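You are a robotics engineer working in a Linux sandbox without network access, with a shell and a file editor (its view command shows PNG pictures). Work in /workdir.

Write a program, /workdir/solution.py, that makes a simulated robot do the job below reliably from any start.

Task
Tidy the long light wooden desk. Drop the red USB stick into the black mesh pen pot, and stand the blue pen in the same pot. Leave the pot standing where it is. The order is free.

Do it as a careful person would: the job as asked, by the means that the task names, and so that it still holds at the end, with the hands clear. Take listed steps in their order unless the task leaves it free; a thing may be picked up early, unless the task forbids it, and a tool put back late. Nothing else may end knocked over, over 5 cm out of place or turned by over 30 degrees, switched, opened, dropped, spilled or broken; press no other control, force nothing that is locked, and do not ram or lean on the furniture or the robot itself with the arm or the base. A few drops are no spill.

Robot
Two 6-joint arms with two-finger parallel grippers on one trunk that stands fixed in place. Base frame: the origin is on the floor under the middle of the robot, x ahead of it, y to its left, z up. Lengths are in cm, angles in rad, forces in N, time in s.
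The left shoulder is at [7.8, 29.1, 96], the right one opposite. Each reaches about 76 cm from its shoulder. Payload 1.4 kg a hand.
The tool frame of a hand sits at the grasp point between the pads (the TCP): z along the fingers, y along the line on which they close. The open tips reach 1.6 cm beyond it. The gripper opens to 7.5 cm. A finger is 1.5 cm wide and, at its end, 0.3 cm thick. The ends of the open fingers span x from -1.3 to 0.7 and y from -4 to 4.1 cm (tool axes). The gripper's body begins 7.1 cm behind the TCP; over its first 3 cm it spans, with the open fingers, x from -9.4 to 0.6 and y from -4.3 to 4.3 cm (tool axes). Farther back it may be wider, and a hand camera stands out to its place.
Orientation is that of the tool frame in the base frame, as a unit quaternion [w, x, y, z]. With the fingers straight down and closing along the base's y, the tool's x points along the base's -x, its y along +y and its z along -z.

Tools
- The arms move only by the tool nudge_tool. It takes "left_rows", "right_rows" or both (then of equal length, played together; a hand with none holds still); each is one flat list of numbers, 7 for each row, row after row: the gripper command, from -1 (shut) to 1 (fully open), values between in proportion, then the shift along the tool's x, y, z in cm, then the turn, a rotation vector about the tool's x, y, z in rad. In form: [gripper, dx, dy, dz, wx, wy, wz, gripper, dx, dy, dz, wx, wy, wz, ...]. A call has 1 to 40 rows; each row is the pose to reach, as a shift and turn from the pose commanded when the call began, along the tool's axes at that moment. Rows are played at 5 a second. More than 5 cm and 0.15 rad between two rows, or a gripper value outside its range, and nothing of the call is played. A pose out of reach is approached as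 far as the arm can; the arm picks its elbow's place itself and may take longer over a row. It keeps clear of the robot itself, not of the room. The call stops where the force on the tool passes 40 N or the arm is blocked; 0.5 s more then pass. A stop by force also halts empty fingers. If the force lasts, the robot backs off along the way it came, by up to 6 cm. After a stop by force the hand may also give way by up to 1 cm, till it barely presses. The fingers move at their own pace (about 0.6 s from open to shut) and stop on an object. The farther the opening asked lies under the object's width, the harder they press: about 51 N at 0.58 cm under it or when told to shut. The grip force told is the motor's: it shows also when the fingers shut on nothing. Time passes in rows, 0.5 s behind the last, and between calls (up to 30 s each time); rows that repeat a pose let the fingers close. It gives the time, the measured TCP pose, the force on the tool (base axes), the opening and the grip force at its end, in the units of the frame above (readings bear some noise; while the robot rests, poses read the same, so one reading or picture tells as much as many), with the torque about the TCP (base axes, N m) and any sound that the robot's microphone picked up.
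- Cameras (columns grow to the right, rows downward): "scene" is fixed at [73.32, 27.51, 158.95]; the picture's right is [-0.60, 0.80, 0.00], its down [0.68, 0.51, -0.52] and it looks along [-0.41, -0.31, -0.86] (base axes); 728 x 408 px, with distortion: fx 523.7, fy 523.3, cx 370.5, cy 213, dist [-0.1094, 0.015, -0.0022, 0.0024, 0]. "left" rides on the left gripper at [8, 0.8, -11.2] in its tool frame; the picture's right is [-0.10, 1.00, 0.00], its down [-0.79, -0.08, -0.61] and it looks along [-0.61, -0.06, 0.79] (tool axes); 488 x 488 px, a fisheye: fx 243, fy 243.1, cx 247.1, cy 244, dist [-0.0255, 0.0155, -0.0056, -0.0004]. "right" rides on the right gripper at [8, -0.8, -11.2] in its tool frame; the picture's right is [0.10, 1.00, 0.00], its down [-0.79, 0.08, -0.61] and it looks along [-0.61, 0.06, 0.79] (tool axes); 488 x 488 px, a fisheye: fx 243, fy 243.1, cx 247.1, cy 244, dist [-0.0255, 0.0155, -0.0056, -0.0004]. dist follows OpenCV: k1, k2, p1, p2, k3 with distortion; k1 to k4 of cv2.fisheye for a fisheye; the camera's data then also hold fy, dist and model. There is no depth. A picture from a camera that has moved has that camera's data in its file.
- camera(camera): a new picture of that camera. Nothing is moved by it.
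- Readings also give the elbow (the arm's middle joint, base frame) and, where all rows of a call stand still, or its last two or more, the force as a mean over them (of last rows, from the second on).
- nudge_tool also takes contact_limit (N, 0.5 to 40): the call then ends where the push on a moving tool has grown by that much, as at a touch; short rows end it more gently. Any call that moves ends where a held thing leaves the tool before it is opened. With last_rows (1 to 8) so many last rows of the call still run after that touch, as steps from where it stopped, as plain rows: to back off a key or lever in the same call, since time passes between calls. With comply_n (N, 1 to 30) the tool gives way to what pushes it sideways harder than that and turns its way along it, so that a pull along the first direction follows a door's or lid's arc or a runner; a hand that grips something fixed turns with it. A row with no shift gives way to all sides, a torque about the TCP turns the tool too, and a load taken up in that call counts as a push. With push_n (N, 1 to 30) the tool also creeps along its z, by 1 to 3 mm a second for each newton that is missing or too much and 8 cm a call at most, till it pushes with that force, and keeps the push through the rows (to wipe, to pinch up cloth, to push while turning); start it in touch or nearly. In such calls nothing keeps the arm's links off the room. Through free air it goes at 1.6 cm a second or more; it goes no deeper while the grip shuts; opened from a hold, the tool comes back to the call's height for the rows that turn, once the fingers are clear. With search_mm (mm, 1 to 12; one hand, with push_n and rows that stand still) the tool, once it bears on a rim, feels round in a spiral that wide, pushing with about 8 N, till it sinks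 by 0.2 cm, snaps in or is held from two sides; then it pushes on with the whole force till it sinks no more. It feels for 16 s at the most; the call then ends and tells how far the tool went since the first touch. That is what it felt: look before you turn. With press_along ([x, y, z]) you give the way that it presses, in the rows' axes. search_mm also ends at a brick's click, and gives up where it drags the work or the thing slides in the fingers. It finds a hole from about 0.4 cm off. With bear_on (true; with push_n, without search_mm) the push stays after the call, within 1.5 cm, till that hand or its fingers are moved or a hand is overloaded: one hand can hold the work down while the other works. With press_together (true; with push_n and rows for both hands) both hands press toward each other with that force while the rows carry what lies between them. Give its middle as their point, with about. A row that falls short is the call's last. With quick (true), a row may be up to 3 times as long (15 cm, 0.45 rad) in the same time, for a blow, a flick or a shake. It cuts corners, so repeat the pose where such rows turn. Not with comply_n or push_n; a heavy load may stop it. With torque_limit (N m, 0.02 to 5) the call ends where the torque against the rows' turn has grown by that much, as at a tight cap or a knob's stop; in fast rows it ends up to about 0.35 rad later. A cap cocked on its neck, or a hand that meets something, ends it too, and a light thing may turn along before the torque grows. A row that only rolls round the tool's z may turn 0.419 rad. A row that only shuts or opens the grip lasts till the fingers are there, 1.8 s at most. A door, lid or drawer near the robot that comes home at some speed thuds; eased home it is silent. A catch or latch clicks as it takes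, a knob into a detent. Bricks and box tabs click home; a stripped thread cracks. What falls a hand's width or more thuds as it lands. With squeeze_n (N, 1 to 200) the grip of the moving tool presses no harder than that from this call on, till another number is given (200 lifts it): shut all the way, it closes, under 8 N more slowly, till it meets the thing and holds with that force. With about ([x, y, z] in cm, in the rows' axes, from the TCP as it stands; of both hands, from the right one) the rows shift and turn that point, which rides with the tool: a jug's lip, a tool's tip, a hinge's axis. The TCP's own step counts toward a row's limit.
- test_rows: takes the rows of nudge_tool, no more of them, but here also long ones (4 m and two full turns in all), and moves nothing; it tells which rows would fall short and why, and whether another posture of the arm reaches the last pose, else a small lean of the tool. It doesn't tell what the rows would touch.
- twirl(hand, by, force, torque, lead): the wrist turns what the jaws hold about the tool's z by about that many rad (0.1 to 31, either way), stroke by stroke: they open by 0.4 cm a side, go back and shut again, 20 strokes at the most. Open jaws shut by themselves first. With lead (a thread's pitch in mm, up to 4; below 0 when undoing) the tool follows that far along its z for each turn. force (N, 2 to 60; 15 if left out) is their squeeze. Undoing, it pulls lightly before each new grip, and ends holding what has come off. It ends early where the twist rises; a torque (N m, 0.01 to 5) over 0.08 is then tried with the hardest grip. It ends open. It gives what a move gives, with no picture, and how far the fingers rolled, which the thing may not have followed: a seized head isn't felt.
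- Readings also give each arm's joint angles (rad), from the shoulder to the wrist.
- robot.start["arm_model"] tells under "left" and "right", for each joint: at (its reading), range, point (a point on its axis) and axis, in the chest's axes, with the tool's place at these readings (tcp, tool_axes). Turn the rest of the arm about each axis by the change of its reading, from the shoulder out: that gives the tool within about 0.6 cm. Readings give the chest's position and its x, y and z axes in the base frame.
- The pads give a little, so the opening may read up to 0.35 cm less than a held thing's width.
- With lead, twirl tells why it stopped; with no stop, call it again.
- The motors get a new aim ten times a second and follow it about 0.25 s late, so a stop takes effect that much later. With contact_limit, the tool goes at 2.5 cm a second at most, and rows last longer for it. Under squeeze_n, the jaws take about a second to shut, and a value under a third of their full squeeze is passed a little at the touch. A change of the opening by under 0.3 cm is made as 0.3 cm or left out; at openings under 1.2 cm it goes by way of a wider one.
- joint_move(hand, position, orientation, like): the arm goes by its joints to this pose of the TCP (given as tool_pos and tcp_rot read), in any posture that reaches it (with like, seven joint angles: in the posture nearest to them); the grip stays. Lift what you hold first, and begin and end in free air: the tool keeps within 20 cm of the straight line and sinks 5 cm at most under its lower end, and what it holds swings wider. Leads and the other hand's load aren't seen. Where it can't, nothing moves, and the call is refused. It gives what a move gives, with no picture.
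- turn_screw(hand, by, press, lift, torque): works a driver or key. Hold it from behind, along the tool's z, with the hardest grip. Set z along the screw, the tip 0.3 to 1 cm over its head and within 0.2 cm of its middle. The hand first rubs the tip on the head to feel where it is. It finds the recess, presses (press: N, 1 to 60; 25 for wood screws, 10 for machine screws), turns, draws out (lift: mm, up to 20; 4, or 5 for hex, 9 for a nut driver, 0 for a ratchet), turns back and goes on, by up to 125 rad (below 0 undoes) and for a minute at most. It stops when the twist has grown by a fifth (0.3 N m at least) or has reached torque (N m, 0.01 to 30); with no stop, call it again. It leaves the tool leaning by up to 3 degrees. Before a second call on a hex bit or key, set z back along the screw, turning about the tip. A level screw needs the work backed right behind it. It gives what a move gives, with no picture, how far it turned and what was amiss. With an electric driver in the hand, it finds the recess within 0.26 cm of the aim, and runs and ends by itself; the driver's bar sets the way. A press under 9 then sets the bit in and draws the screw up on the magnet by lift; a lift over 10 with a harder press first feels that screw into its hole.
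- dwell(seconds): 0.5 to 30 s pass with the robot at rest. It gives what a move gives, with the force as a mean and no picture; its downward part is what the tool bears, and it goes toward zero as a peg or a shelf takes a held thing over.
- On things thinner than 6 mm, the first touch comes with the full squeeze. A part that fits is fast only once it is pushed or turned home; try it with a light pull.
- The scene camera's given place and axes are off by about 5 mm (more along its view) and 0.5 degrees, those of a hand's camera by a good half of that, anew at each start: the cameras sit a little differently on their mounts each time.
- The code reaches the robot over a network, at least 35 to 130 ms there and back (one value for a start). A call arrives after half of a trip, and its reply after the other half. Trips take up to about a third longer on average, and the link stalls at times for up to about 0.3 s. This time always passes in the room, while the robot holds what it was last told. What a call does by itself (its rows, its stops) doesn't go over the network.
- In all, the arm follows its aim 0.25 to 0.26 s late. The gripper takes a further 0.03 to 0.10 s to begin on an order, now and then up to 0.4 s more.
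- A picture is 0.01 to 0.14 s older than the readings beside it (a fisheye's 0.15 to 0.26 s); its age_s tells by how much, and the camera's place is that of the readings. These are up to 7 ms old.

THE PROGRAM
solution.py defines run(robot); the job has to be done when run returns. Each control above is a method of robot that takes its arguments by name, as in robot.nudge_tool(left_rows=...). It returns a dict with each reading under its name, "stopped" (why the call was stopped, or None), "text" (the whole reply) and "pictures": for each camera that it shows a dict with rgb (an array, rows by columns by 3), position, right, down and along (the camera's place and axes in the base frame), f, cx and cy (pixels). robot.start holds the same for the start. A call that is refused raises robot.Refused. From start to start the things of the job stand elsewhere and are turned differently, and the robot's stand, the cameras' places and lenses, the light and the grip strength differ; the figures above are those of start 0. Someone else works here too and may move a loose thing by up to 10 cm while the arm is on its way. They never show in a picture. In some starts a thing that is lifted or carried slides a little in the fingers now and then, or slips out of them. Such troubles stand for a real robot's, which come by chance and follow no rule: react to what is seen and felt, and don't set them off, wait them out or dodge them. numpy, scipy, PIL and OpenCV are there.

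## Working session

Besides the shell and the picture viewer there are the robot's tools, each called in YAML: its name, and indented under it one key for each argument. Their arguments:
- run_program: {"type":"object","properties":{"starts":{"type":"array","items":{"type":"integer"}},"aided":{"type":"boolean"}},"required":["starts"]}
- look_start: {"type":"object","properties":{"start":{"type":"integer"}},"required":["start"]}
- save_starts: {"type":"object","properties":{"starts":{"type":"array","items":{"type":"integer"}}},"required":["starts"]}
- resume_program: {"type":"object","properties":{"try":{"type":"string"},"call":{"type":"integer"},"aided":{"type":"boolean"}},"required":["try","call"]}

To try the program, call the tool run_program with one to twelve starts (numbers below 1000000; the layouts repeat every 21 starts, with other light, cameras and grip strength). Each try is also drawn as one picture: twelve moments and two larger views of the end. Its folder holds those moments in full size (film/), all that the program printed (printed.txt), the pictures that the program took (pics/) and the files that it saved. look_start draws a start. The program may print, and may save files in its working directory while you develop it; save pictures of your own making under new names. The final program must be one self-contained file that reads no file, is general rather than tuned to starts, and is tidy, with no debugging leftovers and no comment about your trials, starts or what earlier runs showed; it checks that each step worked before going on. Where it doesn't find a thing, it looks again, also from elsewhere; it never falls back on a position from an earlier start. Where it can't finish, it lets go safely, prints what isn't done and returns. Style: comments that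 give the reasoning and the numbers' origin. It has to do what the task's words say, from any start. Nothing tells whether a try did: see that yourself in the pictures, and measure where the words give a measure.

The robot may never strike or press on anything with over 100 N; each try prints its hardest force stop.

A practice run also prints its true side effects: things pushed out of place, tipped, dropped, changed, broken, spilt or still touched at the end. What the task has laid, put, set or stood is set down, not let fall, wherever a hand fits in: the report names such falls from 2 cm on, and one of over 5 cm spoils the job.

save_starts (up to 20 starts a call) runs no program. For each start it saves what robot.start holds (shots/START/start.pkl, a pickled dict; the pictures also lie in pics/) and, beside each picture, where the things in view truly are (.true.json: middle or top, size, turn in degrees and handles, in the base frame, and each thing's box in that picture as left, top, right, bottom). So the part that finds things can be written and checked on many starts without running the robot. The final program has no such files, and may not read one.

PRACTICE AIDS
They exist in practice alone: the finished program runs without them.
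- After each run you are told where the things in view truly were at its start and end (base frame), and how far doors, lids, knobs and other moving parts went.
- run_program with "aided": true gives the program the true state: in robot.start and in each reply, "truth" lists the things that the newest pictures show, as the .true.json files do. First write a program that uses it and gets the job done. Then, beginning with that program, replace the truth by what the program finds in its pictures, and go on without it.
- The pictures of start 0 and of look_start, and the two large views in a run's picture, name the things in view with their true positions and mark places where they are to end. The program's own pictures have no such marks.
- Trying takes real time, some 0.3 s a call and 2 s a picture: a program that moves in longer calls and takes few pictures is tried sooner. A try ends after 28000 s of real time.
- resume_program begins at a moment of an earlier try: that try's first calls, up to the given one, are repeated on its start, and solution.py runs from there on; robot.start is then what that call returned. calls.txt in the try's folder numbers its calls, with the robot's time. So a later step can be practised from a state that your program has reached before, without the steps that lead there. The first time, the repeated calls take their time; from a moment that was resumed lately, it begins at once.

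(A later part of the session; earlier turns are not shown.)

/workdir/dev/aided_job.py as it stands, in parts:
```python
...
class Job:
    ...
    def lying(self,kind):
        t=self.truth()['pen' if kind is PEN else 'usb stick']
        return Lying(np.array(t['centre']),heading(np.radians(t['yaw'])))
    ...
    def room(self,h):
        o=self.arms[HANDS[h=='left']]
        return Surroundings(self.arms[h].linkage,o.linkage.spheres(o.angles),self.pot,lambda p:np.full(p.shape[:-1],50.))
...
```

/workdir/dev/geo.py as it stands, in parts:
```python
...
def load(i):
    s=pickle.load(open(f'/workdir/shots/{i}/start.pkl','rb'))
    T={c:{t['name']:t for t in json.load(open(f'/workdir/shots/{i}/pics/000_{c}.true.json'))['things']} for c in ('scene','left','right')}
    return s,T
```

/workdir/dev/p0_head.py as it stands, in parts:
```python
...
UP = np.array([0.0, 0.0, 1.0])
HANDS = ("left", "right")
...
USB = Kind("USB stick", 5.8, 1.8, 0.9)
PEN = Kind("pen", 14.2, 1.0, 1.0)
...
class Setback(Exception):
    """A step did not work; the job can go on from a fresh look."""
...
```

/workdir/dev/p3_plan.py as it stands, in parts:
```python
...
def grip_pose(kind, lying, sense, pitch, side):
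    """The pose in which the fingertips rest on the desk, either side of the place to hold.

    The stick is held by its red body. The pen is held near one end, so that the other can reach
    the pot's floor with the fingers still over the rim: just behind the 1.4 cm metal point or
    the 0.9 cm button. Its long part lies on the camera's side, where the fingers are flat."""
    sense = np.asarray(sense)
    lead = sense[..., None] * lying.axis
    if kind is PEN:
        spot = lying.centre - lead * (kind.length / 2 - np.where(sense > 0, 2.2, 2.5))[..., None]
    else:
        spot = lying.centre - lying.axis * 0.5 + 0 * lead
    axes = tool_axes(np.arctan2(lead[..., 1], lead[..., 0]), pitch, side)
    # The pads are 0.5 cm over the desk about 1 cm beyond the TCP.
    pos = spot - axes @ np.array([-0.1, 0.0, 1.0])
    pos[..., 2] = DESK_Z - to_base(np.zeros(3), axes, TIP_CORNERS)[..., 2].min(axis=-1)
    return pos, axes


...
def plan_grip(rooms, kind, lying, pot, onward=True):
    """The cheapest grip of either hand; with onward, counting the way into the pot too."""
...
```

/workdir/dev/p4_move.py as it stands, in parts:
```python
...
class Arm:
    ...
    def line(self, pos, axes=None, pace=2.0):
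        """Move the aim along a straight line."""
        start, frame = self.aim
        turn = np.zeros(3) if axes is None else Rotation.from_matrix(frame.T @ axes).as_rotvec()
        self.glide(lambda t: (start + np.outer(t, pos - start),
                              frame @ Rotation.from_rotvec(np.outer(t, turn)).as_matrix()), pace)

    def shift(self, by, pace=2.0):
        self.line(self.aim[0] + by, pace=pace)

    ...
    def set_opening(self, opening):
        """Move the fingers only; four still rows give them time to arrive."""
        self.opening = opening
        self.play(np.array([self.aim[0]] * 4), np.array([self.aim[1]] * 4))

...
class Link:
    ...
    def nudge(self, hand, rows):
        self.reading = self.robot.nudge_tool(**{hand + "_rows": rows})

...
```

```bash
cd /workdir/dev; cat aided_job.py; cat harness.py; cat geo.py; cat base.py; cat sheet.py; cat trace.py; ls ../runs ../shots | head -100; nproc; free -g
```

```text
class View:
    def __init__(s,p): s.p=p
class Job:
    def __init__(self, robot):
        self.robot=robot
        self.link=Link(robot); self.arms={h:Arm(self.link,h) for h in HANDS}
    def truth(self):
        return {t['name']:t for t in self.robot.truth.values()}
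    def lying(self,kind):
        t=self.truth()['pen' if kind is PEN else 'usb stick']
        return Lying(np.array(t['centre']),heading(np.radians(t['yaw'])))
    @property
    def pot(self): return np.array(self.truth()['pen pot']['centre'])[:2]
    def room(self,h):
        o=self.arms[HANDS[h=='left']]
        return Surroundings(self.arms[h].linkage,o.linkage.spheres(o.angles),self.pot,lambda p:np.full(p.shape[:-1],50.))
    def pic(self,c,tag):
        self.robot.tag=tag; self.link.picture(c)
    def put(self,kind):
        n='pen' if kind is PEN else 'usb'
        ly=self.lying(kind)
        g=plan_grip({h:self.room(h) for h in HANDS},kind,ly,self.pot)
        if g.cost>FORBIDDEN: return
        arm=self.arms[g.hand]; h=g.hand
        try:
            pos,axes=g.pose(kind,ly)
            arm.opening=kind.width+2.2
            arm.travel(self.room(h),arm.linkage.inverse(pos+HIGH*UP,axes))
            self.pic(h,n+'_high'); self.pic('scene',n+'_high')
            if np.linalg.norm(self.lying(kind).centre-ly.centre)>1: raise Setback('moved')
            arm.steer(pos+LOW*UP,axes,.3)
            self.pic(h,n+'_low')
            arm.touch_down(pos[2])
            arm.set_opening(0)
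            self.pic(h,n+'_grip')
            held=g.held(kind,ly)
            arm.line(pos+HIGH*UP)
            self.pic(h,n+'_lift')
            if arm.width<.4: raise Setback('lost')
            axes,c=plan_drop(self.room(h),held,self.pot)
            look,over,part,last=way_in(held,self.pot,axes)
            arm.travel(self.room(h),arm.linkage.inverse(look,axes),held.points)
            self.pic(h,n+'_look'); self.pic('scene',n+'_look')
            if arm.width<.4: raise Setback('lost')
            look,over,part,last=way_in(held,self.pot,axes)
            arm.steer(over,axes,.5); self.pic(h,n+'_over')
            arm.steer(part,axes,.4); self.pic(h,n+'_part')
            arm.steer(last,axes,pace=1); self.pic(h,n+'_last')
            arm.set_opening(kind.width+1.2)
            pass
            arm.shift(-6*axes[:,2]+4*UP)
            self.pic(h,n+'_after')
            ok=True
        except Setback as e:
            print('SETBACK',e); ok=False
        arm.travel(self.room(h),lookout(h))
        self.pic(h,n+'_rest'); self.pic('scene',n+'_rest')
        return ok
def run(robot):
    job=Job(robot)
    for h in HANDS: job.arms[h].travel(job.room(h),lookout(h))
    for c in ('scene',)+HANDS: job.pic(c,'survey')
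    for k in (USB,PEN):
        for _ in range(2):
            if job.put(k): break


import pickle as _pickle, traceback as _tb, sys as _sys
class _Rec:
    def __init__(s, robot):
        s._r=robot; s.start=robot.start; s.Refused=robot.Refused; s.log=[]; s.tag=''; s.last=robot.start
        s.truth={}; s._t(robot.start)
        for c,p in robot.start['pictures'].items(): s._p(c,p,'start')
    def _t(s,r):
        for t in r.get('truth',[]) or []: s.truth[t['name']]=t
    def _p(s,c,p,tag):
        s.log.append(dict(tag=tag,cam=c,pic=p,truth=dict(s.truth),reading={k:v for k,v in s.last.items() if k not in('pictures','text','truth')}))
    def camera(s,camera):
        r=s._r.camera(camera=camera); s._t(r)
        f=_sys._getframe(1); names=[]
        while f and len(names)<5: names.append(f.f_code.co_name); f=f.f_back
        s._p(camera,r['pictures'][camera],s.tag or '<'.join(names[1:])); return r
    def __getattr__(s,n):
        def call(**k):
            r=getattr(s._r,n)(**k); s._t(r)
            if 'left_tool_pos' in r: s.last=r
            x=r['text'].split('chest axes')[-1].split('\n',1)[1:]
            if x and x[0].strip(): print('   [robot]',r.get('time'),x[0].strip()[:200])
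            return r
        return call
_run=run
def run(robot):
    rec=_Rec(robot)
    try: _run(rec)
    finally: _pickle.dump(rec.log,open('log.pkl','wb'))
import numpy as np, cv2, pickle, json
from scipy.spatial.transform import Rotation as Rot
class Cam:
    def __init__(s,p):
        s.p=np.array(p['position'],float); s.R=np.column_stack([p['right'],p['down'],p['along']]).astype(float)
        s.f=np.array([p['f'],p.get('fy',p['f'])]); s.c=np.array([p['cx'],p['cy']]); s.k=np.array(p['dist'],float); s.fish=p['model']=='fisheye'
        s.rgb=p.get('rgb')
    def project(s,P):
        q=(np.asarray(P,float)-s.p)@s.R
        x,y,z=q[...,0],q[...,1],q[...,2]; k=s.k
        if s.fish:
            r=np.hypot(x,y)+1e-9; t=np.arctan2(r,z); t2=t*t
            g=t*(1+t2*(k[0]+t2*(k[1]+t2*(k[2]+t2*k[3]))))/r
            u,v=x*g,y*g
        else:
            x,y=x/z,y/z; r2=x*x+y*y; g=1+r2*(k[0]+r2*(k[1]+r2*k[4]))
            u=x*g+2*k[2]*x*y+k[3]*(r2+2*x*x); v=y*g+k[2]*(r2+2*y*y)+2*k[3]*x*y
        return np.stack([u,v],-1)*s.f+s.c
    def rays(s,px):
        px=np.asarray(px,float); sh=px.shape[:-1]
        K=np.array([[s.f[0],0,s.c[0]],[0,s.f[1],s.c[1]],[0,0,1]])
        if s.fish:
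            m=(px.reshape(-1,2)-s.c)/s.f; rd=np.linalg.norm(m,axis=1)+1e-9; t=rd.copy();k=s.k
            for _ in range(8): t2=t*t; t=rd/(1+t2*(k[0]+t2*(k[1]+t2*(k[2]+t2*k[3]))))
            d=np.column_stack([m*(np.sin(t)/rd)[:,None],np.cos(t)])
        else:
            m=cv2.undistortPoints(px.reshape(-1,1,2),K,s.k).reshape(-1,2); d=np.column_stack([m,np.ones(len(m))]); d/=np.linalg.norm(d,axis=1,keepdims=True)
        return (d@s.R.T).reshape(*sh,3)
    def plane(s,px,z):
        d=s.rays(px); return s.p+d*((z-s.p[2])/d[...,2])[...,None]
def load(i):
    s=pickle.load(open(f'/workdir/shots/{i}/start.pkl','rb'))
    T={c:{t['name']:t for t in json.load(open(f'/workdir/shots/{i}/pics/000_{c}.true.json'))['things']} for c in ('scene','left','right')}
    return s,T
import numpy as np, cv2, pickle, time
from scipy.spatial.transform import Rotation as Rot
def quat(q): return Rot.from_quat([q[1],q[2],q[3],q[0]]).as_matrix()
def pose(r,h): return np.array(r[h+'_tool_pos'],float), quat(r[h+'_tcp_rot'])
def down(az, tilt=0.):
    # tool x along azimuth az, z tilted toward +x by tilt
    x=np.array([np.cos(az),np.sin(az),0]); z=np.array([0,0,-1.])
    x,z=x*np.cos(tilt)-z*np.sin(tilt), z*np.cos(tilt)+x*np.sin(tilt)
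    return np.column_stack([x,np.cross(z,x),z])
class A:
    def __init__(s,robot):
        s.robot=robot; s.r=robot.start; s.log=[]; s.g={'left':1,'right':1}
    def rec(s,r,tag):
        s.log.append((tag,r))
    def move(s,h,p,R,step=3,astep=.1,g=None,hold=0,**kw):
        if g is not None: s.g[h]=g
        p0,R0=pose(s.r,h)
        d=R0.T@(np.array(p)-p0); w=Rot.from_matrix(R0.T@R).as_rotvec()
        n=int(max(1,np.ceil(np.linalg.norm(d)/step),np.ceil(np.linalg.norm(w)/astep)))
        rows=[]
        for k in list(range(1,n+1))+[n]*hold: rows+= [s.g[h],*(d*k/n),*(w*k/n)]
        s.r=s.robot.nudge_tool(**{h+'_rows':[float(v) for v in rows]},**kw)
        p1,R1=pose(s.r,h)
        print(h,'n',n,'t',s.r['time'],'want',np.round(p,2),'err',np.round(p1-p,2),'rot',np.round(np.degrees(Rot.from_matrix(R1@R.T).as_rotvec()),1),'F',s.r[h+'_contact_force'],'w',s.r[h+'_width'],s.r[h+'_grasp_force'],s.r['stopped'],list(s.r.get('pictures',{})))
        s.rec(s.r,'move')
        return s.r
    def cam(s,c):
        r=s.robot.camera(camera=c); s.rec(r,'cam'); return r
    def save(s): pickle.dump(s.log,open('log.pkl','wb'))
import pickle,sys,cv2,numpy as np
def sheet(run,sel,out='/workdir/pics/h.png',cols=4,size=366):
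    L=pickle.load(open(f'/workdir/runs/{run}/log.pkl','rb')); ims=[]
    for i,e in enumerate(L):
        if sel(i,e):
            im=e['pic']['rgb'][...,::-1]; im=np.clip(255*(im/255.)**.7,0,255).astype(np.uint8)
            k=size/max(im.shape[:2]); im=cv2.resize(im,None,fx=k,fy=k,interpolation=cv2.INTER_AREA)
            o=np.zeros((size,size,3),np.uint8); o[:im.shape[0],:im.shape[1]]=im[:size,:size]
            cv2.putText(o,f"{i} {e['cam'][0]} {e['tag'][:30]}",(3,14),0,.5,(0,255,255),1); ims.append(o)
    while len(ims)%cols: ims.append(ims[0]*0)
    cv2.imwrite(out,np.vstack([np.hstack(ims[i:i+cols]) for i in range(0,len(ims),cols)]))
if __name__=='__main__':
    sheet(sys.argv[1],eval('lambda i,e:'+sys.argv[2]),cols=int(sys.argv[3]) if len(sys.argv)>3 else 4,size=int(sys.argv[4]) if len(sys.argv)>4 else 366)
import pickle,sys,numpy as np,base
def trace(run,only=None):
    print(run)
    prev=None
    for i,e in enumerate(pickle.load(open(f'/workdir/runs/{run}/log.pkl','rb'))):
        if e['cam']=='scene' or e['tag'] in('start','survey'): continue
        n='pen' if e['tag'].startswith('pen') else 'usb stick'
        if only and not n.startswith(only): continue
        h=e['cam']; p,R=base.pose(e['reading'],h); t=e['truth'][n]
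        c=np.array(t['centre']); ext=t['foot_top_z'][1]-t['foot_top_z'][0]
        print(f" {i:2d} {e['reading']['time']:5.1f} {e['tag']:9s}{h[0]} tcp {p.round(1)} in tool {((c-p)@R).round(1)} c {c} yaw {t['yaw']:.0f} tilt {t['tilt']} ext {ext:.1f} w {e['reading'][h+'_width']} pot {e['truth']['pen pot']['centre'][:2]}")
for a in sys.argv[1:]:
    r,*o=a.split(':'); trace(r,*o)
../runs:
003_start0
004_start1
004_start2
004_start7
005_start0
005_start1
005_start13
005_start5
006_start10
006_start14
006_start16
006_start17
006_start18
006_start2
006_start3
006_start4
006_start6
006_start7
006_start8
006_start9

../shots:
0
1
10
11
12
13
14
15
16
17
18
19
2
20
21
22
23
24
25
26
27
28
29
3
30
31
32
33
34
35
36
37
38
39
4
5
6
7
8
9
2
               total        used        free      shared  buff/cache   available
Mem:               3           0           2           0           0           3
Swap:              0           0           0
```

```bash
cd /workdir/dev; python3 sheet.py 006_start10 "e['cam']!='scene'" 6 300; cp ../pics/h.png ../pics/a.png; python3 -c "
import pickle
L=pickle.load(open('/workdir/runs/006_start10/log.pkl','rb'))
for i,e in enumerate(L): print(i,e['cam'],e['tag'],e['reading']['time'],{k:(v if k!='rgb' else v.shape) for k,v in e['pic'].items()} if i<3 else '')
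print(L[0]['truth'])
"
```

```text
0 scene start 0.0 {'position': array([ 96.29,  -6.82, 145.95]), 'right': array([0.1461, 0.9893, 0.    ]), 'down': array([ 0.7219, -0.1066, -0.6837]), 'along': array([-0.6764,  0.0999, -0.7298]), 'f': 518.4, 'cx': 370.5, 'cy': 213.0, 'fy': 518.0, 'dist': array([-0.1094,  0.015 , -0.0022,  0.0024,  0.    ]), 'model': 'radial', 'age_s': 0.043, 'rgb': (408, 728, 3)}
1 right start 0.0 {'position': array([ 18.1 , -47.02, 110.07]), 'right': array([-0.0954,  0.9954, -0.0066]), 'down': array([0.7914, 0.0799, 0.606 ]), 'along': array([ 0.6038,  0.0526, -0.7954]), 'f': 243.0, 'cx': 247.1, 'cy': 244.0, 'fy': 243.1, 'dist': array([-0.0255,  0.0155, -0.0056, -0.0004]), 'model': 'fisheye', 'age_s': 0.182, 'rgb': (488, 488, 3)}
2 left start 0.0 {'position': array([ 17.38,  10.95, 112.43]), 'right': array([ 0.0956,  0.9955, -0.0034]), 'down': array([ 0.7887, -0.0736,  0.6103]), 'along': array([ 0.6074, -0.0611, -0.7921]), 'f': 243.0, 'cx': 247.1, 'cy': 244.0, 'fy': 243.1, 'dist': array([-0.0255,  0.0155, -0.0056, -0.0004]), 'model': 'fisheye', 'age_s': 0.167, 'rgb': (488, 488, 3)}
3 scene survey 4.4 
4 left survey 4.4 
5 right survey 4.4 
6 right usb_high 11.4 
7 scene usb_high 11.4 
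8 right usb_low 13.5 
9 right usb_grip 17.4 
10 right usb_lift 19.9 
11 right usb_look 26.9 
12 scene usb_look 26.9 
13 right usb_over 28.1 
14 right usb_part 30.7 
15 right usb_last 32.9 
16 right usb_after 36.3 
17 right usb_rest 40.1 
18 scene usb_rest 40.1 
19 right pen_high 44.5 
20 scene pen_high 44.5 
21 right pen_low 46.6 
22 right pen_grip 51.3 
23 right pen_lift 53.7 
24 right pen_look 59.2 
25 scene pen_look 59.2 
26 right pen_over 62.4 
27 right pen_part 64.1 
28 right pen_last 66.3 
29 right pen_after 69.5 
30 right pen_rest 73.1 
31 scene pen_rest 73.1 
{'usb stick': {'name': 'usb stick', 'centre': [56.1, -11.4, 70.4], 'size': [5.8, 1.8, 0.9], 'yaw': -39.0, 'tilt': 0, 'foot_top_z': [70.0, 70.9]}, 'pen pot': {'name': 'pen pot', 'centre': [57.0, 4.2, 74.9], 'size': [8.0, 8.0, 9.8], 'yaw': 99.0, 'tilt': 0, 'foot_top_z': [70.0, 79.8]}, 'pen': {'name': 'pen', 'centre': [36.6, 4.9, 70.5], 'size': [14.2, 1.2, 1.0], 'yaw': -41.0, 'tilt': 0, 'foot_top_z': [70.0, 71.0]}}
```

View /workdir/pics/a.png

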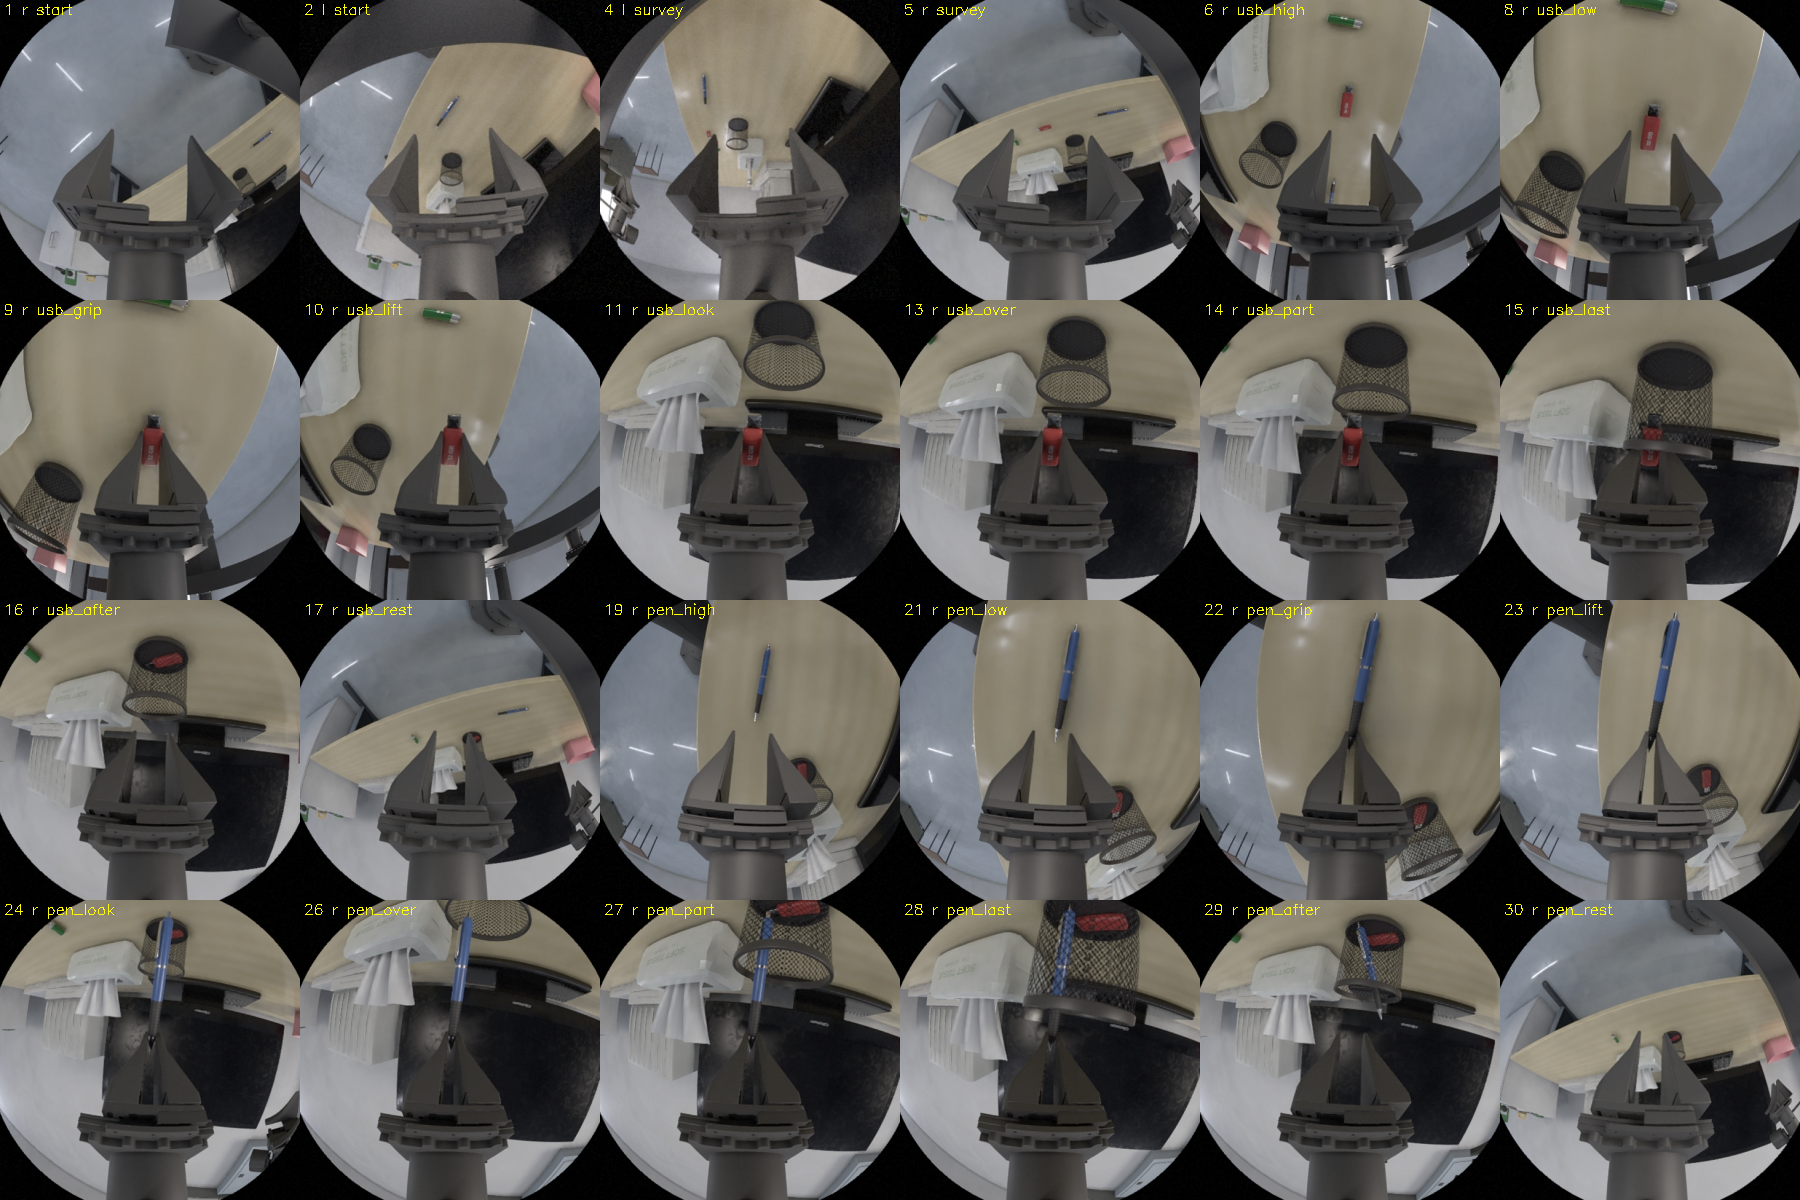

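```bash
cd /workdir/dev; cat p0_head.py p2_arm.py p3_plan.py p4_move.py aided_job.py harness.py > ../solution.py
python3 - <<'E'
s=open('/workdir/solution.py').read()
s=s.replace("spot = lying.centre - lead * (kind.length / 2 - np.where(sense > 0, 2.2, 2.5))[..., None]","spot = lying.centre - lead * 0.3")
s=s.replace('self.robot.nudge_tool(**{hand + "_rows": rows})','self.robot.nudge_tool(squeeze_n=20,**{hand + "_rows": rows})')
s=s.replace("g=plan_grip({h:self.room(h) for h in HANDS},kind,ly,self.pot)","g=plan_grip({h:self.room(h) for h in HANDS},kind,ly,self.pot,kind is USB)")
s=s.replace("""            if arm.width<.4: raise Setback('lost')
            axes,c=""","""            if arm.width<.4: raise Setback('lost')
            if kind is PEN:
                print('pen held',arm.width); arm.shift(3*UP); arm.shift(-3*UP); print('still',arm.width); arm.line(pos+.5*UP); arm.set_opening(3); arm.shift(8*UP); return True
            axes,c=""")
open('/workdir/solution.py','w').write(s)
E
grep -n "squeeze_n\|lead \* 0.3" ../solution.py
```

```text
305:        spot = lying.centre - lead * 0.3
524:        self.reading = self.robot.nudge_tool(squeeze_n=20,**{hand + "_rows": rows})
```

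run_program:
  starts: [5,2,7,14]
  aided: true

```text
start 5: the program ran to its end; ended at 79 s after 68 calls; force stops 0; side effects: none; picture: runs/007_start5/film.png
truly, at the start (base frame, cm): usb stick middle [47.5, -4.4, 70.4], turned 54.0 degrees; pen pot middle [37.5, -11.4, 74.9], turned 154.0 degrees; pen middle [20.5, 9.9, 70.5], turned 118.0 degrees; thick old television middle [67.7, 32.7, 99.0], turned -40.0 degrees
truly, at the end (base frame, cm): usb stick middle [36.8, -10.7, 71.3], turned -122.0 degrees; pen pot middle [37.5, -11.4, 74.9], turned 154.0 degrees; pen middle [21.0, 10.3, 70.4], turned 120.0 degrees; aa battery middle [59.0, -16.1, 70.7], turned 45.0 degrees
   [robot] 21.6 stopped in row 9 (right hand): the held thing left the tool; the commanded pose is now the measured one
SETBACK the right arm did not get through its move
pen held 0.9
still 0.9

start 2: the program ran to its end; ended at 80 s after 68 calls; force stops 0; side effects: none; picture: runs/007_start2/film.png
truly, at the start (base frame, cm): usb stick middle [55.9, -15.9, 70.4], turned 25.0 degrees; pen pot middle [42.1, -2.3, 74.9], turned 173.0 degrees; pen middle [33.3, 15.6, 70.5], turned -80.0 degrees; thick old television middle [67.7, 32.8, 99.0], turned -40.0 degrees
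truly, at the end (base frame, cm): usb stick middle [41.8, -2.9, 70.8], turned 31.0 degrees; pen pot middle [42.1, -2.3, 74.9], turned 173.0 degrees; pen middle [33.6, 15.6, 70.5], turned -79.0 degrees; thick old television middle [67.7, 32.8, 99.0], turned -40.0 degrees
SETBACK lost
pen held 0.92
still 0.92

start 7: the program ran to its end; ended at 61 s after 52 calls; force stops 0; side effects: none; picture: runs/007_start7/film.png
truly, at the start (base frame, cm): usb stick middle [51.8, -15.4, 70.4], turned -7.0 degrees; pen pot middle [41.5, -0.2, 74.9], turned -51.0 degrees; pen middle [39.2, 12.7, 70.5], turned 78.0 degrees
truly, at the end (base frame, cm): usb stick middle [41.4, -0.1, 70.8], turned 62.0 degrees; pen pot middle [41.5, -0.2, 74.9], turned -51.0 degrees; pen middle [40.2, 12.5, 70.4], turned 81.0 degrees; aa battery middle [65.4, -15.5, 70.7], turned 45.0 degrees; white paper tissue middle [79.8, -5.7, 81.7], its own corners [[85.1, -8.3, 75.2], [75.0, -2.5, 75.4], [73.3, -1.0, 88.1], [85.8, -10.7, 88.1]], 11% lying open
pen held 0.9
still 0.9

start 14: the program ran to its end; ended at 66 s after 52 calls; force stops 0; side effects: none; picture: runs/007_start14/film.png
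truly, at the start (base frame, cm): usb stick middle [49.7, -1.6, 70.4], turned -107.0 degrees; pen pot middle [31.7, -3.3, 74.9], turned 34.0 degrees; pen middle [28.0, 15.8, 70.5], turned 36.0 degrees; pink plastic box middle [29.4, 53.4, 75.5], turned 53.0 degrees; thick old television middle [74.7, 25.7, 99.0], turned -40.0 degrees
truly, at the end (base frame, cm): usb stick middle [31.8, -3.0, 71.3], turned -163.0 degrees; pen pot middle [32.0, -3.1, 74.9], turned 35.0 degrees; pen middle [28.0, 16.1, 70.5], turned 33.0 degrees; pink plastic box middle [29.4, 53.4, 75.5], turned 53.0 degrees; aa battery middle [52.7, -9.8, 70.7], turned 45.0 degrees
pen held 0.9
still 0.9
```

```bash
cd /workdir; sed -i 's/squeeze_n=20,//' solution.py; grep -n "nudge_tool" solution.py
```

```text
524:        self.reading = self.robot.nudge_tool(**{hand + "_rows": rows})
```

run_program:
  starts: [5,2,7,8,14,16]
  aided: true

```text
start 5: the program ran to its end; ended at 51 s after 52 calls; force stops 0; side effects: none; picture: runs/008_start5/film.png
truly, at the start (base frame, cm): usb stick middle [47.5, -4.4, 70.4], turned 54.0 degrees; pen pot middle [37.5, -11.4, 74.9], turned 154.0 degrees; pen middle [20.5, 9.9, 70.5], turned 118.0 degrees; thick old television middle [67.7, 32.7, 99.0], turned -40.0 degrees
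truly, at the end (base frame, cm): usb stick middle [38.3, -10.9, 70.8], turned -42.0 degrees; pen pot middle [37.5, -11.4, 74.9], turned 154.0 degrees; pen middle [21.3, 9.6, 70.4], turned 118.0 degrees; aa battery middle [59.0, -16.1, 70.7], turned 45.0 degrees
pen held 0.9
still 0.9

start 2: the program ran to its end; ended at 55 s after 50 calls; force stops 0; side effects: none; picture: runs/008_start2/film.png
truly, at the start (base frame, cm): usb stick middle [55.9, -15.9, 70.4], turned 25.0 degrees; pen pot middle [42.1, -2.3, 74.9], turned 173.0 degrees; pen middle [33.3, 15.6, 70.5], turned -80.0 degrees; thick old television middle [67.7, 32.8, 99.0], turned -40.0 degrees
truly, at the end (base frame, cm): usb stick middle [42.4, -2.4, 70.8], turned 31.0 degrees; pen pot middle [42.1, -2.3, 74.9], turned 173.0 degrees; pen middle [33.9, 15.7, 70.5], turned -79.0 degrees; thick old television middle [67.7, 32.8, 99.0], turned -40.0 degrees
pen held 0.85
still 0.85

start 7: the program ran to its end; ended at 77 s after 69 calls; force stops 0; side effects: none; picture: runs/008_start7/film.png
truly, at the start (base frame, cm): usb stick middle [51.8, -15.4, 70.4], turned -7.0 degrees; pen pot middle [41.5, -0.2, 74.9], turned -51.0 degrees; pen middle [39.2, 12.7, 70.5], turned 78.0 degrees
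truly, at the end (base frame, cm): usb stick middle [41.6, -0.6, 70.8], turned 33.0 degrees; pen pot middle [41.5, -0.2, 74.9], turned -51.0 degrees; pen middle [40.1, 12.6, 70.4], turned 81.0 degrees; aa battery middle [65.4, -15.5, 70.7], turned 45.0 degrees; white paper tissue middle [79.8, -5.7, 81.7], its own corners [[85.1, -8.3, 75.2], [75.0, -2.5, 75.4], [73.3, -1.0, 88.1], [85.8, -10.7, 88.1]], 11% lying open
SETBACK lost
pen held 0.87
still 0.87

start 8: the program ran to its end; ended at 74 s after 69 calls; force stops 0; side effects: none; picture: runs/008_start8/film.png
truly, at the start (base frame, cm): usb stick middle [53.7, -16.6, 70.4], turned -24.0 degrees; pen pot middle [52.3, -4.4, 74.9], turned 50.0 degrees; pen middle [34.1, 20.5, 70.5], turned 81.0 degrees; thick old television middle [67.7, 32.7, 99.0], turned -40.0 degrees
truly, at the end (base frame, cm): usb stick middle [51.6, -3.6, 71.3], turned 20.0 degrees; pen pot middle [52.3, -4.4, 74.9], turned 50.0 degrees; pen middle [35.3, 19.9, 70.4], turned 79.0 degrees; pink plastic box middle [22.3, 60.5, 75.5], turned 53.0 degrees; thick old television middle [67.7, 32.7, 99.0], turned -40.0 degrees; aa battery middle [61.2, -18.3, 70.7], turned 45.0 degrees
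SETBACK lost
pen held 0.89
still 0.89

start 14: the program ran to its end; ended at 89 s after 70 calls; force stops 0; side effects: none; picture: runs/008_start14/film.png
truly, at the start (base frame, cm): usb stick middle [49.7, -1.6, 70.4], turned -107.0 degrees; pen pot middle [31.7, -3.3, 74.9], turned 34.0 degrees; pen middle [28.0, 15.8, 70.5], turned 36.0 degrees; pink plastic box middle [29.4, 53.4, 75.5], turned 53.0 degrees; thick old television middle [74.7, 25.7, 99.0], turned -40.0 degrees
truly, at the end (base frame, cm): usb stick middle [27.9, 26.2, 70.4], turned 132.0 degrees; pen pot middle [32.6, -6.3, 74.9], turned 31.0 degrees; pen middle [33.4, 14.0, 70.4], turned 30.0 degrees; pink plastic box middle [29.4, 53.4, 75.5], turned 53.0 degrees; aa battery middle [52.7, -9.8, 70.7], turned 45.0 degrees
SETBACK the left arm did not get through its move
   [robot] 43.2 heard: thud
SETBACK lost
pen held 0.88
still 0.88
SETBACK the left arm did not get through its move

start 16: the program ran to its end; ended at 60 s after 51 calls; force stops 0; side effects: none; picture: runs/008_start16/film.png
truly, at the start (base frame, cm): usb stick middle [51.8, -2.6, 70.4], turned 14.0 degrees; pen pot middle [35.0, 5.7, 74.9], turned -130.0 degrees; pen middle [26.9, 20.9, 70.5], turned -64.0 degrees; thick old television middle [71.2, 36.3, 99.0], turned -40.0 degrees; pink plastic box middle [25.8, 64.0, 75.5], turned 53.0 degrees
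truly, at the end (base frame, cm): usb stick middle [35.4, 6.0, 70.8], turned 46.0 degrees; pen pot middle [35.0, 5.7, 74.9], turned -130.0 degrees; pen middle [27.3, 20.8, 70.5], turned -61.0 degrees; aa battery middle [55.4, -5.4, 70.7], turned 45.0 degrees; pink plastic box middle [25.8, 64.0, 75.5], turned 53.0 degrees
pen held 0.88
still 0.88
```

```bash
cd /workdir/dev; python3 trace.py 008_start14 008_start7:usb 007_start5:usb 007_start2:usb; cut -c1-200 ../runs/008_start14/calls.txt | head -60; grep -H "left the tool" ../runs/00[56]*/printed.txt
```

```text
008_start14
  6  10.8 usb_high l tcp [49.8 -1.  84.3] in tool [-0.7  1.4 13.8] c [49.7 -1.6 70.4] yaw -107 tilt 0 ext 0.9 w 3.99 pot [31.7, -3.3]
  8  13.9 usb_low  l tcp [49.6 -1.2 74. ] in tool [0.  0.2 3.6] c [49.7 -1.6 70.4] yaw -107 tilt 0 ext 0.9 w 3.99 pot [31.7, -3.3]
  9  19.6 usb_grip l tcp [49.1 -0.9 72.2] in tool [0.3 0.7 1.7] c [48.4 -1.2 70.5] yaw -111 tilt 1 ext 0.9 w 1.72 pot [31.7, -3.3]
 10  22.1 usb_lift l tcp [49.4 -0.9 82.6] in tool [0.3 0.8 2.1] c [48.6 -1.2 80.5] yaw -110 tilt 1 ext 1.0 w 1.7 pot [31.7, -3.3]
 11  29.7 usb_look l tcp [32.9 -5.5 89.4] in tool [2.6 1.6 1.7] c [33.6 -3.5 86.6] yaw 118 tilt 27 ext 3.5 w 1.7 pot [31.7, -3.3]
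 13  31.1 usb_over l tcp [31.3 -3.1 86.9] in tool [2.6 1.4 1.7] c [31.8 -1.1 84.2] yaw 117 tilt 27 ext 3.5 w 1.7 pot [31.7, -3.3]
 14  33.2 usb_part l tcp [31.5 -2.9 84.7] in tool [2.6 1.4 1.6] c [32. -1. 82.] yaw 117 tilt 28 ext 3.6 w 1.7 pot [31.7, -3.3]
 15  38.9 usb_rest l tcp [29.5 27.3 97.4] in tool [1.6 0.2 1.1] c [28.5 27.9 95.9] yaw 155 tilt 2 ext 1.0 w 1.7 pot [32.6, -6.3]
 17  43.2 pen_high l tcp [27.7 17.2 82. ] in tool [-1.4 -1.9 11.3] c [28.  15.8 70.5] yaw 36 tilt 0 ext 1.0 w 3.19 pot [32.6, -6.3]
 19  46.1 pen_low  l tcp [28.1 16.2 74. ] in tool [-3.6 -7.3  2.6] c [34.8 12.2 70.4] yaw 33 tilt 54 ext 1.6 w 3.19 pot [32.6, -6.3]
 20  51.0 pen_grip l tcp [28.3 16.1 71.6] in tool [-3.  -7.   0.3] c [34.8 12.2 70.4] yaw 33 tilt 54 ext 1.6 w 0.0 pot [32.6, -6.3]
 21  53.3 pen_lift l tcp [27.2 17.2 81.3] in tool [-5.1 -9.3  9.5] c [34.8 12.2 70.4] yaw 33 tilt 54 ext 1.6 w 0.0 pot [32.6, -6.3]
 22  57.4 pen_rest l tcp [29.2 27.2 97.1] in tool [ -2.  -10.2  29.4] c [34.8 12.2 70.4] yaw 33 tilt 54 ext 1.6 w 0.0 pot [32.6, -6.3]
 24  65.0 pen_high l tcp [33.7 13.3 81.4] in tool [-1.4  2.1 10.9] c [34.8 12.2 70.4] yaw 33 tilt 54 ext 1.6 w 3.19 pot [32.6, -6.3]
 26  67.6 pen_low  l tcp [34.6 11.9 74.1] in tool [-0.3  0.1  3.7] c [34.8 12.2 70.4] yaw 33 tilt 54 ext 1.6 w 3.19 pot [32.6, -6.3]
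 27  71.6 pen_grip l tcp [34.6 11.9 71.8] in tool [ 0.1 -0.4  1.4] c [34.6 12.5 70.4] yaw 30 tilt 44 ext 1.6 w 0.88 pot [32.6, -6.3]
 28  73.7 pen_lift l tcp [33.5 13.3 80.7] in tool [-0.2 -0.3  1.5] c [33.3 13.7 79.2] yaw 30 tilt 45 ext 1.6 w 0.88 pot [32.6, -6.3]
 29  88.8 pen_rest l tcp [29.4 26.9 98.8] in tool [ 2.9 -7.6 30.3] c [33.4 14.  70.4] yaw 30 tilt 36 ext 1.5 w 2.98 pot [32.6, -6.3]
008_start7
  6   8.1 usb_high r tcp [ 51.2 -15.2  84.2] in tool [ 0.7 -0.2 13.8] c [ 51.8 -15.4  70.4] yaw -7 tilt 0 ext 0.9 w 4.0 pot [41.5, -0.2]
  8  10.4 usb_low  r tcp [ 51.4 -15.3  74.5] in tool [-5.1  4.4  4.6] c [ 57.4 -11.5  70.5] yaw -11 tilt 0 ext 0.9 w 4.0 pot [41.5, -0.2]
  9  14.8 usb_grip r tcp [ 51.5 -15.   71.6] in tool [-6.8  5.6  2. ] c [ 59.1 -10.3  70.4] yaw -11 tilt 0 ext 0.9 w 0.0 pot [41.5, -0.2]
 10  17.3 usb_lift r tcp [ 50.6 -15.4  82.6] in tool [-7.   6.1 12.7] c [ 59.1 -10.3  70.4] yaw -11 tilt 0 ext 0.9 w 0.0 pot [41.5, -0.2]
 11  20.5 usb_rest r tcp [ 29.4 -26.8  99.1] in tool [-20.7   1.5  39.3] c [ 59.1 -10.3  70.4] yaw -11 tilt 0 ext 0.9 w 0.0 pot [41.5, -0.2]
 13  24.5 usb_high r tcp [ 58.  -10.5  84.1] in tool [ 4.8 -1.  12.9] c [ 59.1 -10.3  70.4] yaw -11 tilt 0 ext 0.9 w 4.0 pot [41.5, -0.2]
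 15  29.2 usb_low  r tcp [ 58.4 -10.   74.9] in tool [ 1.2 -0.6  4.4] c [ 59.1 -10.3  70.4] yaw -11 tilt 0 ext 0.9 w 4.0 pot [41.5, -0.2]
 16  35.2 usb_grip r tcp [ 58.7 -10.   72. ] in tool [ 0.1 -0.1  1.6] c [ 59.3 -10.   70.5] yaw -9 tilt 1 ext 1.0 w 1.68 pot [41.5, -0.2]
 17  37.8 usb_lift r tcp [ 57.8 -10.3  82.5] in tool [ 0.2 -0.2  1.7] c [ 58.3 -10.4  80.9] yaw -9 tilt 2 ext 1.1 w 1.68 pot [41.5, -0.2]
 18  41.2 usb_look r tcp [43.1  1.2 88.2] in tool [ 0.1 -0.4  1.9] c [43.7  1.3 86.4] yaw 45 tilt 9 ext 1.7 w 1.68 pot [41.5, -0.2]
 20  42.6 usb_over r tcp [40.6 -0.8 85.5] in tool [ 0.1 -0.4  1.9] c [41.3 -0.7 83.7] yaw 46 tilt 10 ext 1.8 w 1.68 pot [41.5, -0.2]
 21  44.6 usb_part r tcp [40.7 -0.8 83.1] in tool [ 0.  -0.4  1.8] c [41.4 -0.7 81.5] yaw 46 tilt 9 ext 1.7 w 1.68 pot [41.5, -0.2]
 22  46.1 usb_last r tcp [40.9 -0.7 80.3] in tool [-0.1 -0.4  1.7] c [41.6 -0.5 78.7] yaw 46 tilt 9 ext 1.7 w 1.68 pot [41.5, -0.2]
 23  49.9 usb_afterr tcp [39.  -2.6 88.6] in tool [ 2.7 -0.4 17.9] c [41.6 -0.6 70.8] yaw 33 tilt 0 ext 0.9 w 2.97 pot [41.5, -0.2]
 24  52.9 usb_rest r tcp [ 29.4 -26.7  99. ] in tool [-8.5 17.2 35.4] c [41.6 -0.6 70.8] yaw 33 tilt 0 ext 0.9 w 2.97 pot [41.5, -0.2]
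007_start5
  6   8.2 usb_high r tcp [46.8 -4.8 84.1] in tool [-0.6  1.  13.6] c [47.5 -4.4 70.4] yaw 54 tilt 0 ext 0.9 w 4.02 pot [37.5, -11.4]
  8  12.5 usb_low  r tcp [46.8 -5.  73.6] in tool [-0.9  0.1  3.2] c [47.5 -4.4 70.4] yaw 54 tilt 0 ext 0.9 w 4.02 pot [37.5, -11.4]
  9  18.5 usb_grip r tcp [47.2 -4.7 71.8] in tool [-0.4  0.1  1.3] c [47.5 -4.4 70.5] yaw 53 tilt 0 ext 0.9 w 1.79 pot [37.5, -11.4]
 10  25.0 usb_rest r tcp [ 29.5 -27.1  99.1] in tool [-13.9   8.8  37.1] c [49.6 -6.7 70.4] yaw 94 tilt 0 ext 0.9 w 0.0 pot [37.5, -11.4]
 12  31.3 usb_high r tcp [49.6 -7.3 84.2] in tool [-1.9  0.  13.7] c [49.6 -6.7 70.4] yaw 94 tilt 0 ext 0.9 w 4.02 pot [37.5, -11.4]
 14  33.3 usb_low  r tcp [49.8 -7.2 74.5] in tool [-0.2 -0.2  4.1] c [49.6 -6.7 70.4] yaw 94 tilt 0 ext 0.9 w 4.02 pot [37.5, -11.4]
 15  39.0 usb_grip r tcp [49.9 -7.2 71.6] in tool [0.4 0.2 1.2] c [50.  -6.6 70.5] yaw 92 tilt 1 ext 0.9 w 1.72 pot [37.5, -11.4]
 16  41.4 usb_lift r tcp [49.2 -7.5 82.8] in tool [0.5 0.2 1.4] c [49.3 -6.8 81.5] yaw 93 tilt 1 ext 1.0 w 1.72 pot [37.5, -11.4]
 17  48.2 usb_look r tcp [ 39.8 -10.2  89.7] in tool [ 0.8 -0.   1.3] c [ 39.7 -10.3  88.2] yaw -152 tilt 40 ext 4.4 w 1.72 pot [37.5, -11.4]
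 19  49.4 usb_over r tcp [ 37.1 -11.6  87.1] in tool [0.9 0.  1.3] c [ 37.  -11.6  85.5] yaw -152 tilt 40 ext 4.5 w 1.72 pot [37.5, -11.4]
 20  51.2 usb_part r tcp [ 37.1 -11.6  85. ] in tool [ 0.8 -0.   1.2] c [ 37.  -11.6  83.6] yaw -152 tilt 41 ext 4.5 w 1.72 pot [37.5, -11.4]
 21  53.2 usb_last r tcp [ 37.2 -11.4  80. ] in tool [ 0.7 -0.1  1.2] c [ 37.2 -11.5  78.6] yaw -152 tilt 41 ext 4.5 w 1.72 pot [37.5, -11.4]
 22  56.8 usb_afterr tcp [ 34.2 -13.4  88.5] in tool [ 5.3  1.  16.7] c [ 36.8 -10.7  71.3] yaw -122 tilt 90 ext 1.8 w 3.04 pot [37.5, -11.4]
 23  58.8 usb_rest r tcp [ 29.5 -26.9  98.6] in tool [-1.8  9.9 31. ] c [ 36.8 -10.7  71.3] yaw -122 tilt 90 ext 1.8 w 3.04 pot [37.5, -11.4]
007_start2
  6   8.9 usb_high r tcp [ 55.2 -16.4  84.1] in tool [ 2.9  0.1 13.5] c [ 55.9 -15.9  70.4] yaw 25 tilt 0 ext 0.9 w 3.91 pot [42.1, -2.3]
  8  11.3 usb_low  r tcp [ 55.3 -16.1  74.8] in tool [3.1 5.  3.7] c [ 51.4 -12.4  70.4] yaw 26 tilt 0 ext 0.9 w 3.91 pot [42.1, -2.3]
  9  17.6 usb_grip r tcp [ 55.5 -16.   71.7] in tool [2.5 5.  0.6] c [ 51.4 -12.4  70.4] yaw 26 tilt 0 ext 0.9 w 0.1 pot [42.1, -2.3]
 10  20.2 usb_lift r tcp [ 54.8 -16.3  82.7] in tool [ 4.3  4.9 11.6] c [ 51.4 -12.4  70.4] yaw 26 tilt 0 ext 0.9 w 0.07 pot [42.1, -2.3]
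 11  23.6 usb_rest r tcp [ 29.4 -26.8  99.3] in tool [-13.    2.7  36.8] c [ 51.4 -12.4  70.4] yaw 26 tilt 0 ext 0.9 w 0.07 pot [42.1, -2.3]
 13  27.3 usb_high r tcp [ 50.5 -12.8  84. ] in tool [ 1.5 -0.1 13.6] c [ 51.4 -12.4  70.4] yaw 26 tilt 0 ext 0.9 w 3.98 pot [42.1, -2.3]
 15  31.4 usb_low  r tcp [ 50.6 -12.8  74. ] in tool [-0.3 -0.   3.7] c [ 51.4 -12.4  70.4] yaw 26 tilt 0 ext 0.9 w 3.98 pot [42.1, -2.3]
 16  39.4 usb_grip r tcp [ 51.4 -12.5  71.7] in tool [ 0.2 -0.2  1.2] c [ 51.5 -12.7  70.5] yaw 27 tilt 0 ext 0.9 w 1.73 pot [42.1, -2.3]
 17  42.0 usb_lift r tcp [ 50.4 -13.   82.7] in tool [ 0.2 -0.2  1.4] c [ 50.5 -13.1  81.3] yaw 27 tilt 2 ext 1.1 w 1.73 pot [42.1, -2.3]
 18  44.1 usb_look r tcp [43.8 -1.3 87.2] in tool [ 0.2 -0.2  1.5] c [44.  -1.5 85.6] yaw 31 tilt 2 ext 1.1 w 1.73 pot [42.1, -2.3]
 20  45.6 usb_over r tcp [41.5 -2.7 85.6] in tool [ 0.2 -0.3  1.5] c [41.7 -2.9 84.1] yaw 31 tilt 2 ext 1.1 w 1.73 pot [42.1, -2.3]
 21  47.6 usb_part r tcp [41.5 -2.6 83.2] in tool [ 0.2 -0.4  1.3] c [41.7 -2.9 81.8] yaw 31 tilt 1 ext 0.9 w 1.73 pot [42.1, -2.3]
 22  49.4 usb_last r tcp [41.5 -2.6 80. ] in tool [ 0.2 -0.3  1.4] c [41.7 -2.8 78.6] yaw 30 tilt 2 ext 1.2 w 1.73 pot [42.1, -2.3]
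 23  53.3 usb_afterr tcp [40.2 -3.4 88.4] in tool [ 1.1 -0.4 17.6] c [41.8 -2.9 70.8] yaw 31 tilt 0 ext 0.9 w 3.03 pot [42.1, -2.3]
 24  56.3 usb_rest r tcp [ 29.7 -26.7  99. ] in tool [-7.7 15.1 35. ] c [41.8 -2.9 70.8] yaw 31 tilt 0 ext 0.9 w 3.03 pot [42.1, -2.3]
1 2.2 s nudge_tool
2 4.5 s nudge_tool
3 4.7 s camera
4 4.8 s camera
5 4.9 s camera
6 10.8 s nudge_tool
7 10.9 s camera
8 11.0 s camera
9 13.1 s nudge_tool
10 13.9 s nudge_tool
11 14.0 s camera
12 15.4 s nudge_tool
13 16.3 s nudge_tool
14 17.1 s nudge_tool
15 17.9 s nudge_tool
16 19.6 s nudge_tool
17 19.7 s camera
18 22.1 s nudge_tool
19 22.2 s camera
20 27.9 s nudge_tool
21 29.7 s nudge_tool
22 29.8 s camera
23 29.9 s camera
24 31.1 s nudge_tool
25 31.2 s camera
26 32.3 s nudge_tool
27 33.2 s nudge_tool
28 33.3 s camera
29 35.4 s nudge_tool
30 38.9 s nudge_tool
31 39.0 s camera
32 39.1 s camera
33 43.2 s nudge_tool
34 43.4 s camera
35 43.5 s camera
36 45.3 s nudge_tool
37 46.1 s nudge_tool
38 46.2 s camera
39 47.7 s nudge_tool
40 48.5 s nudge_tool
41 49.4 s nudge_tool
42 51.0 s nudge_tool
43 51.3 s camera
44 53.3 s nudge_tool
45 53.4 s camera
46 57.4 s nudge_tool
47 57.5 s camera
48 57.6 s camera
49 63.3 s nudge_tool
50 65.0 s nudge_tool
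51 65.1 s camera
52 65.2 s camera
53 66.8 s nudge_tool
54 67.6 s nudge_tool
55 67.7 s camera
56 69.2 s nudge_tool
57 70.0 s nudge_tool
58 71.6 s nudge_tool
59 71.7 s camera
60 73.7 s nudge_tool
../runs/005_start5/printed.txt:   [robot] 44.0 stopped in row 4 (left hand): the held thing left the tool; the commanded pose is now the measured one
../runs/006_start14/printed.txt:   [robot] 57.0 stopped in row 8 (left hand): the held thing left the tool; the commanded pose is now the measured one
../runs/006_start16/printed.txt:   [robot] 57.7 stopped in row 6 (left hand): the held thing left the tool; the commanded pose is now the measured one
../runs/006_start2/printed.txt:   [robot] 49.7 stopped in row 5 (left hand): the held thing left the tool; the commanded pose is now the measured one
../runs/006_start7/printed.txt:   [robot] 51.0 stopped in row 7 (left hand): the held thing left the tool; the commanded pose is now the measured one
../runs/006_start8/printed.txt:   [robot] 66.1 stopped in row 6 (left hand): the held thing left the tool; the commanded pose is now the measured one
```

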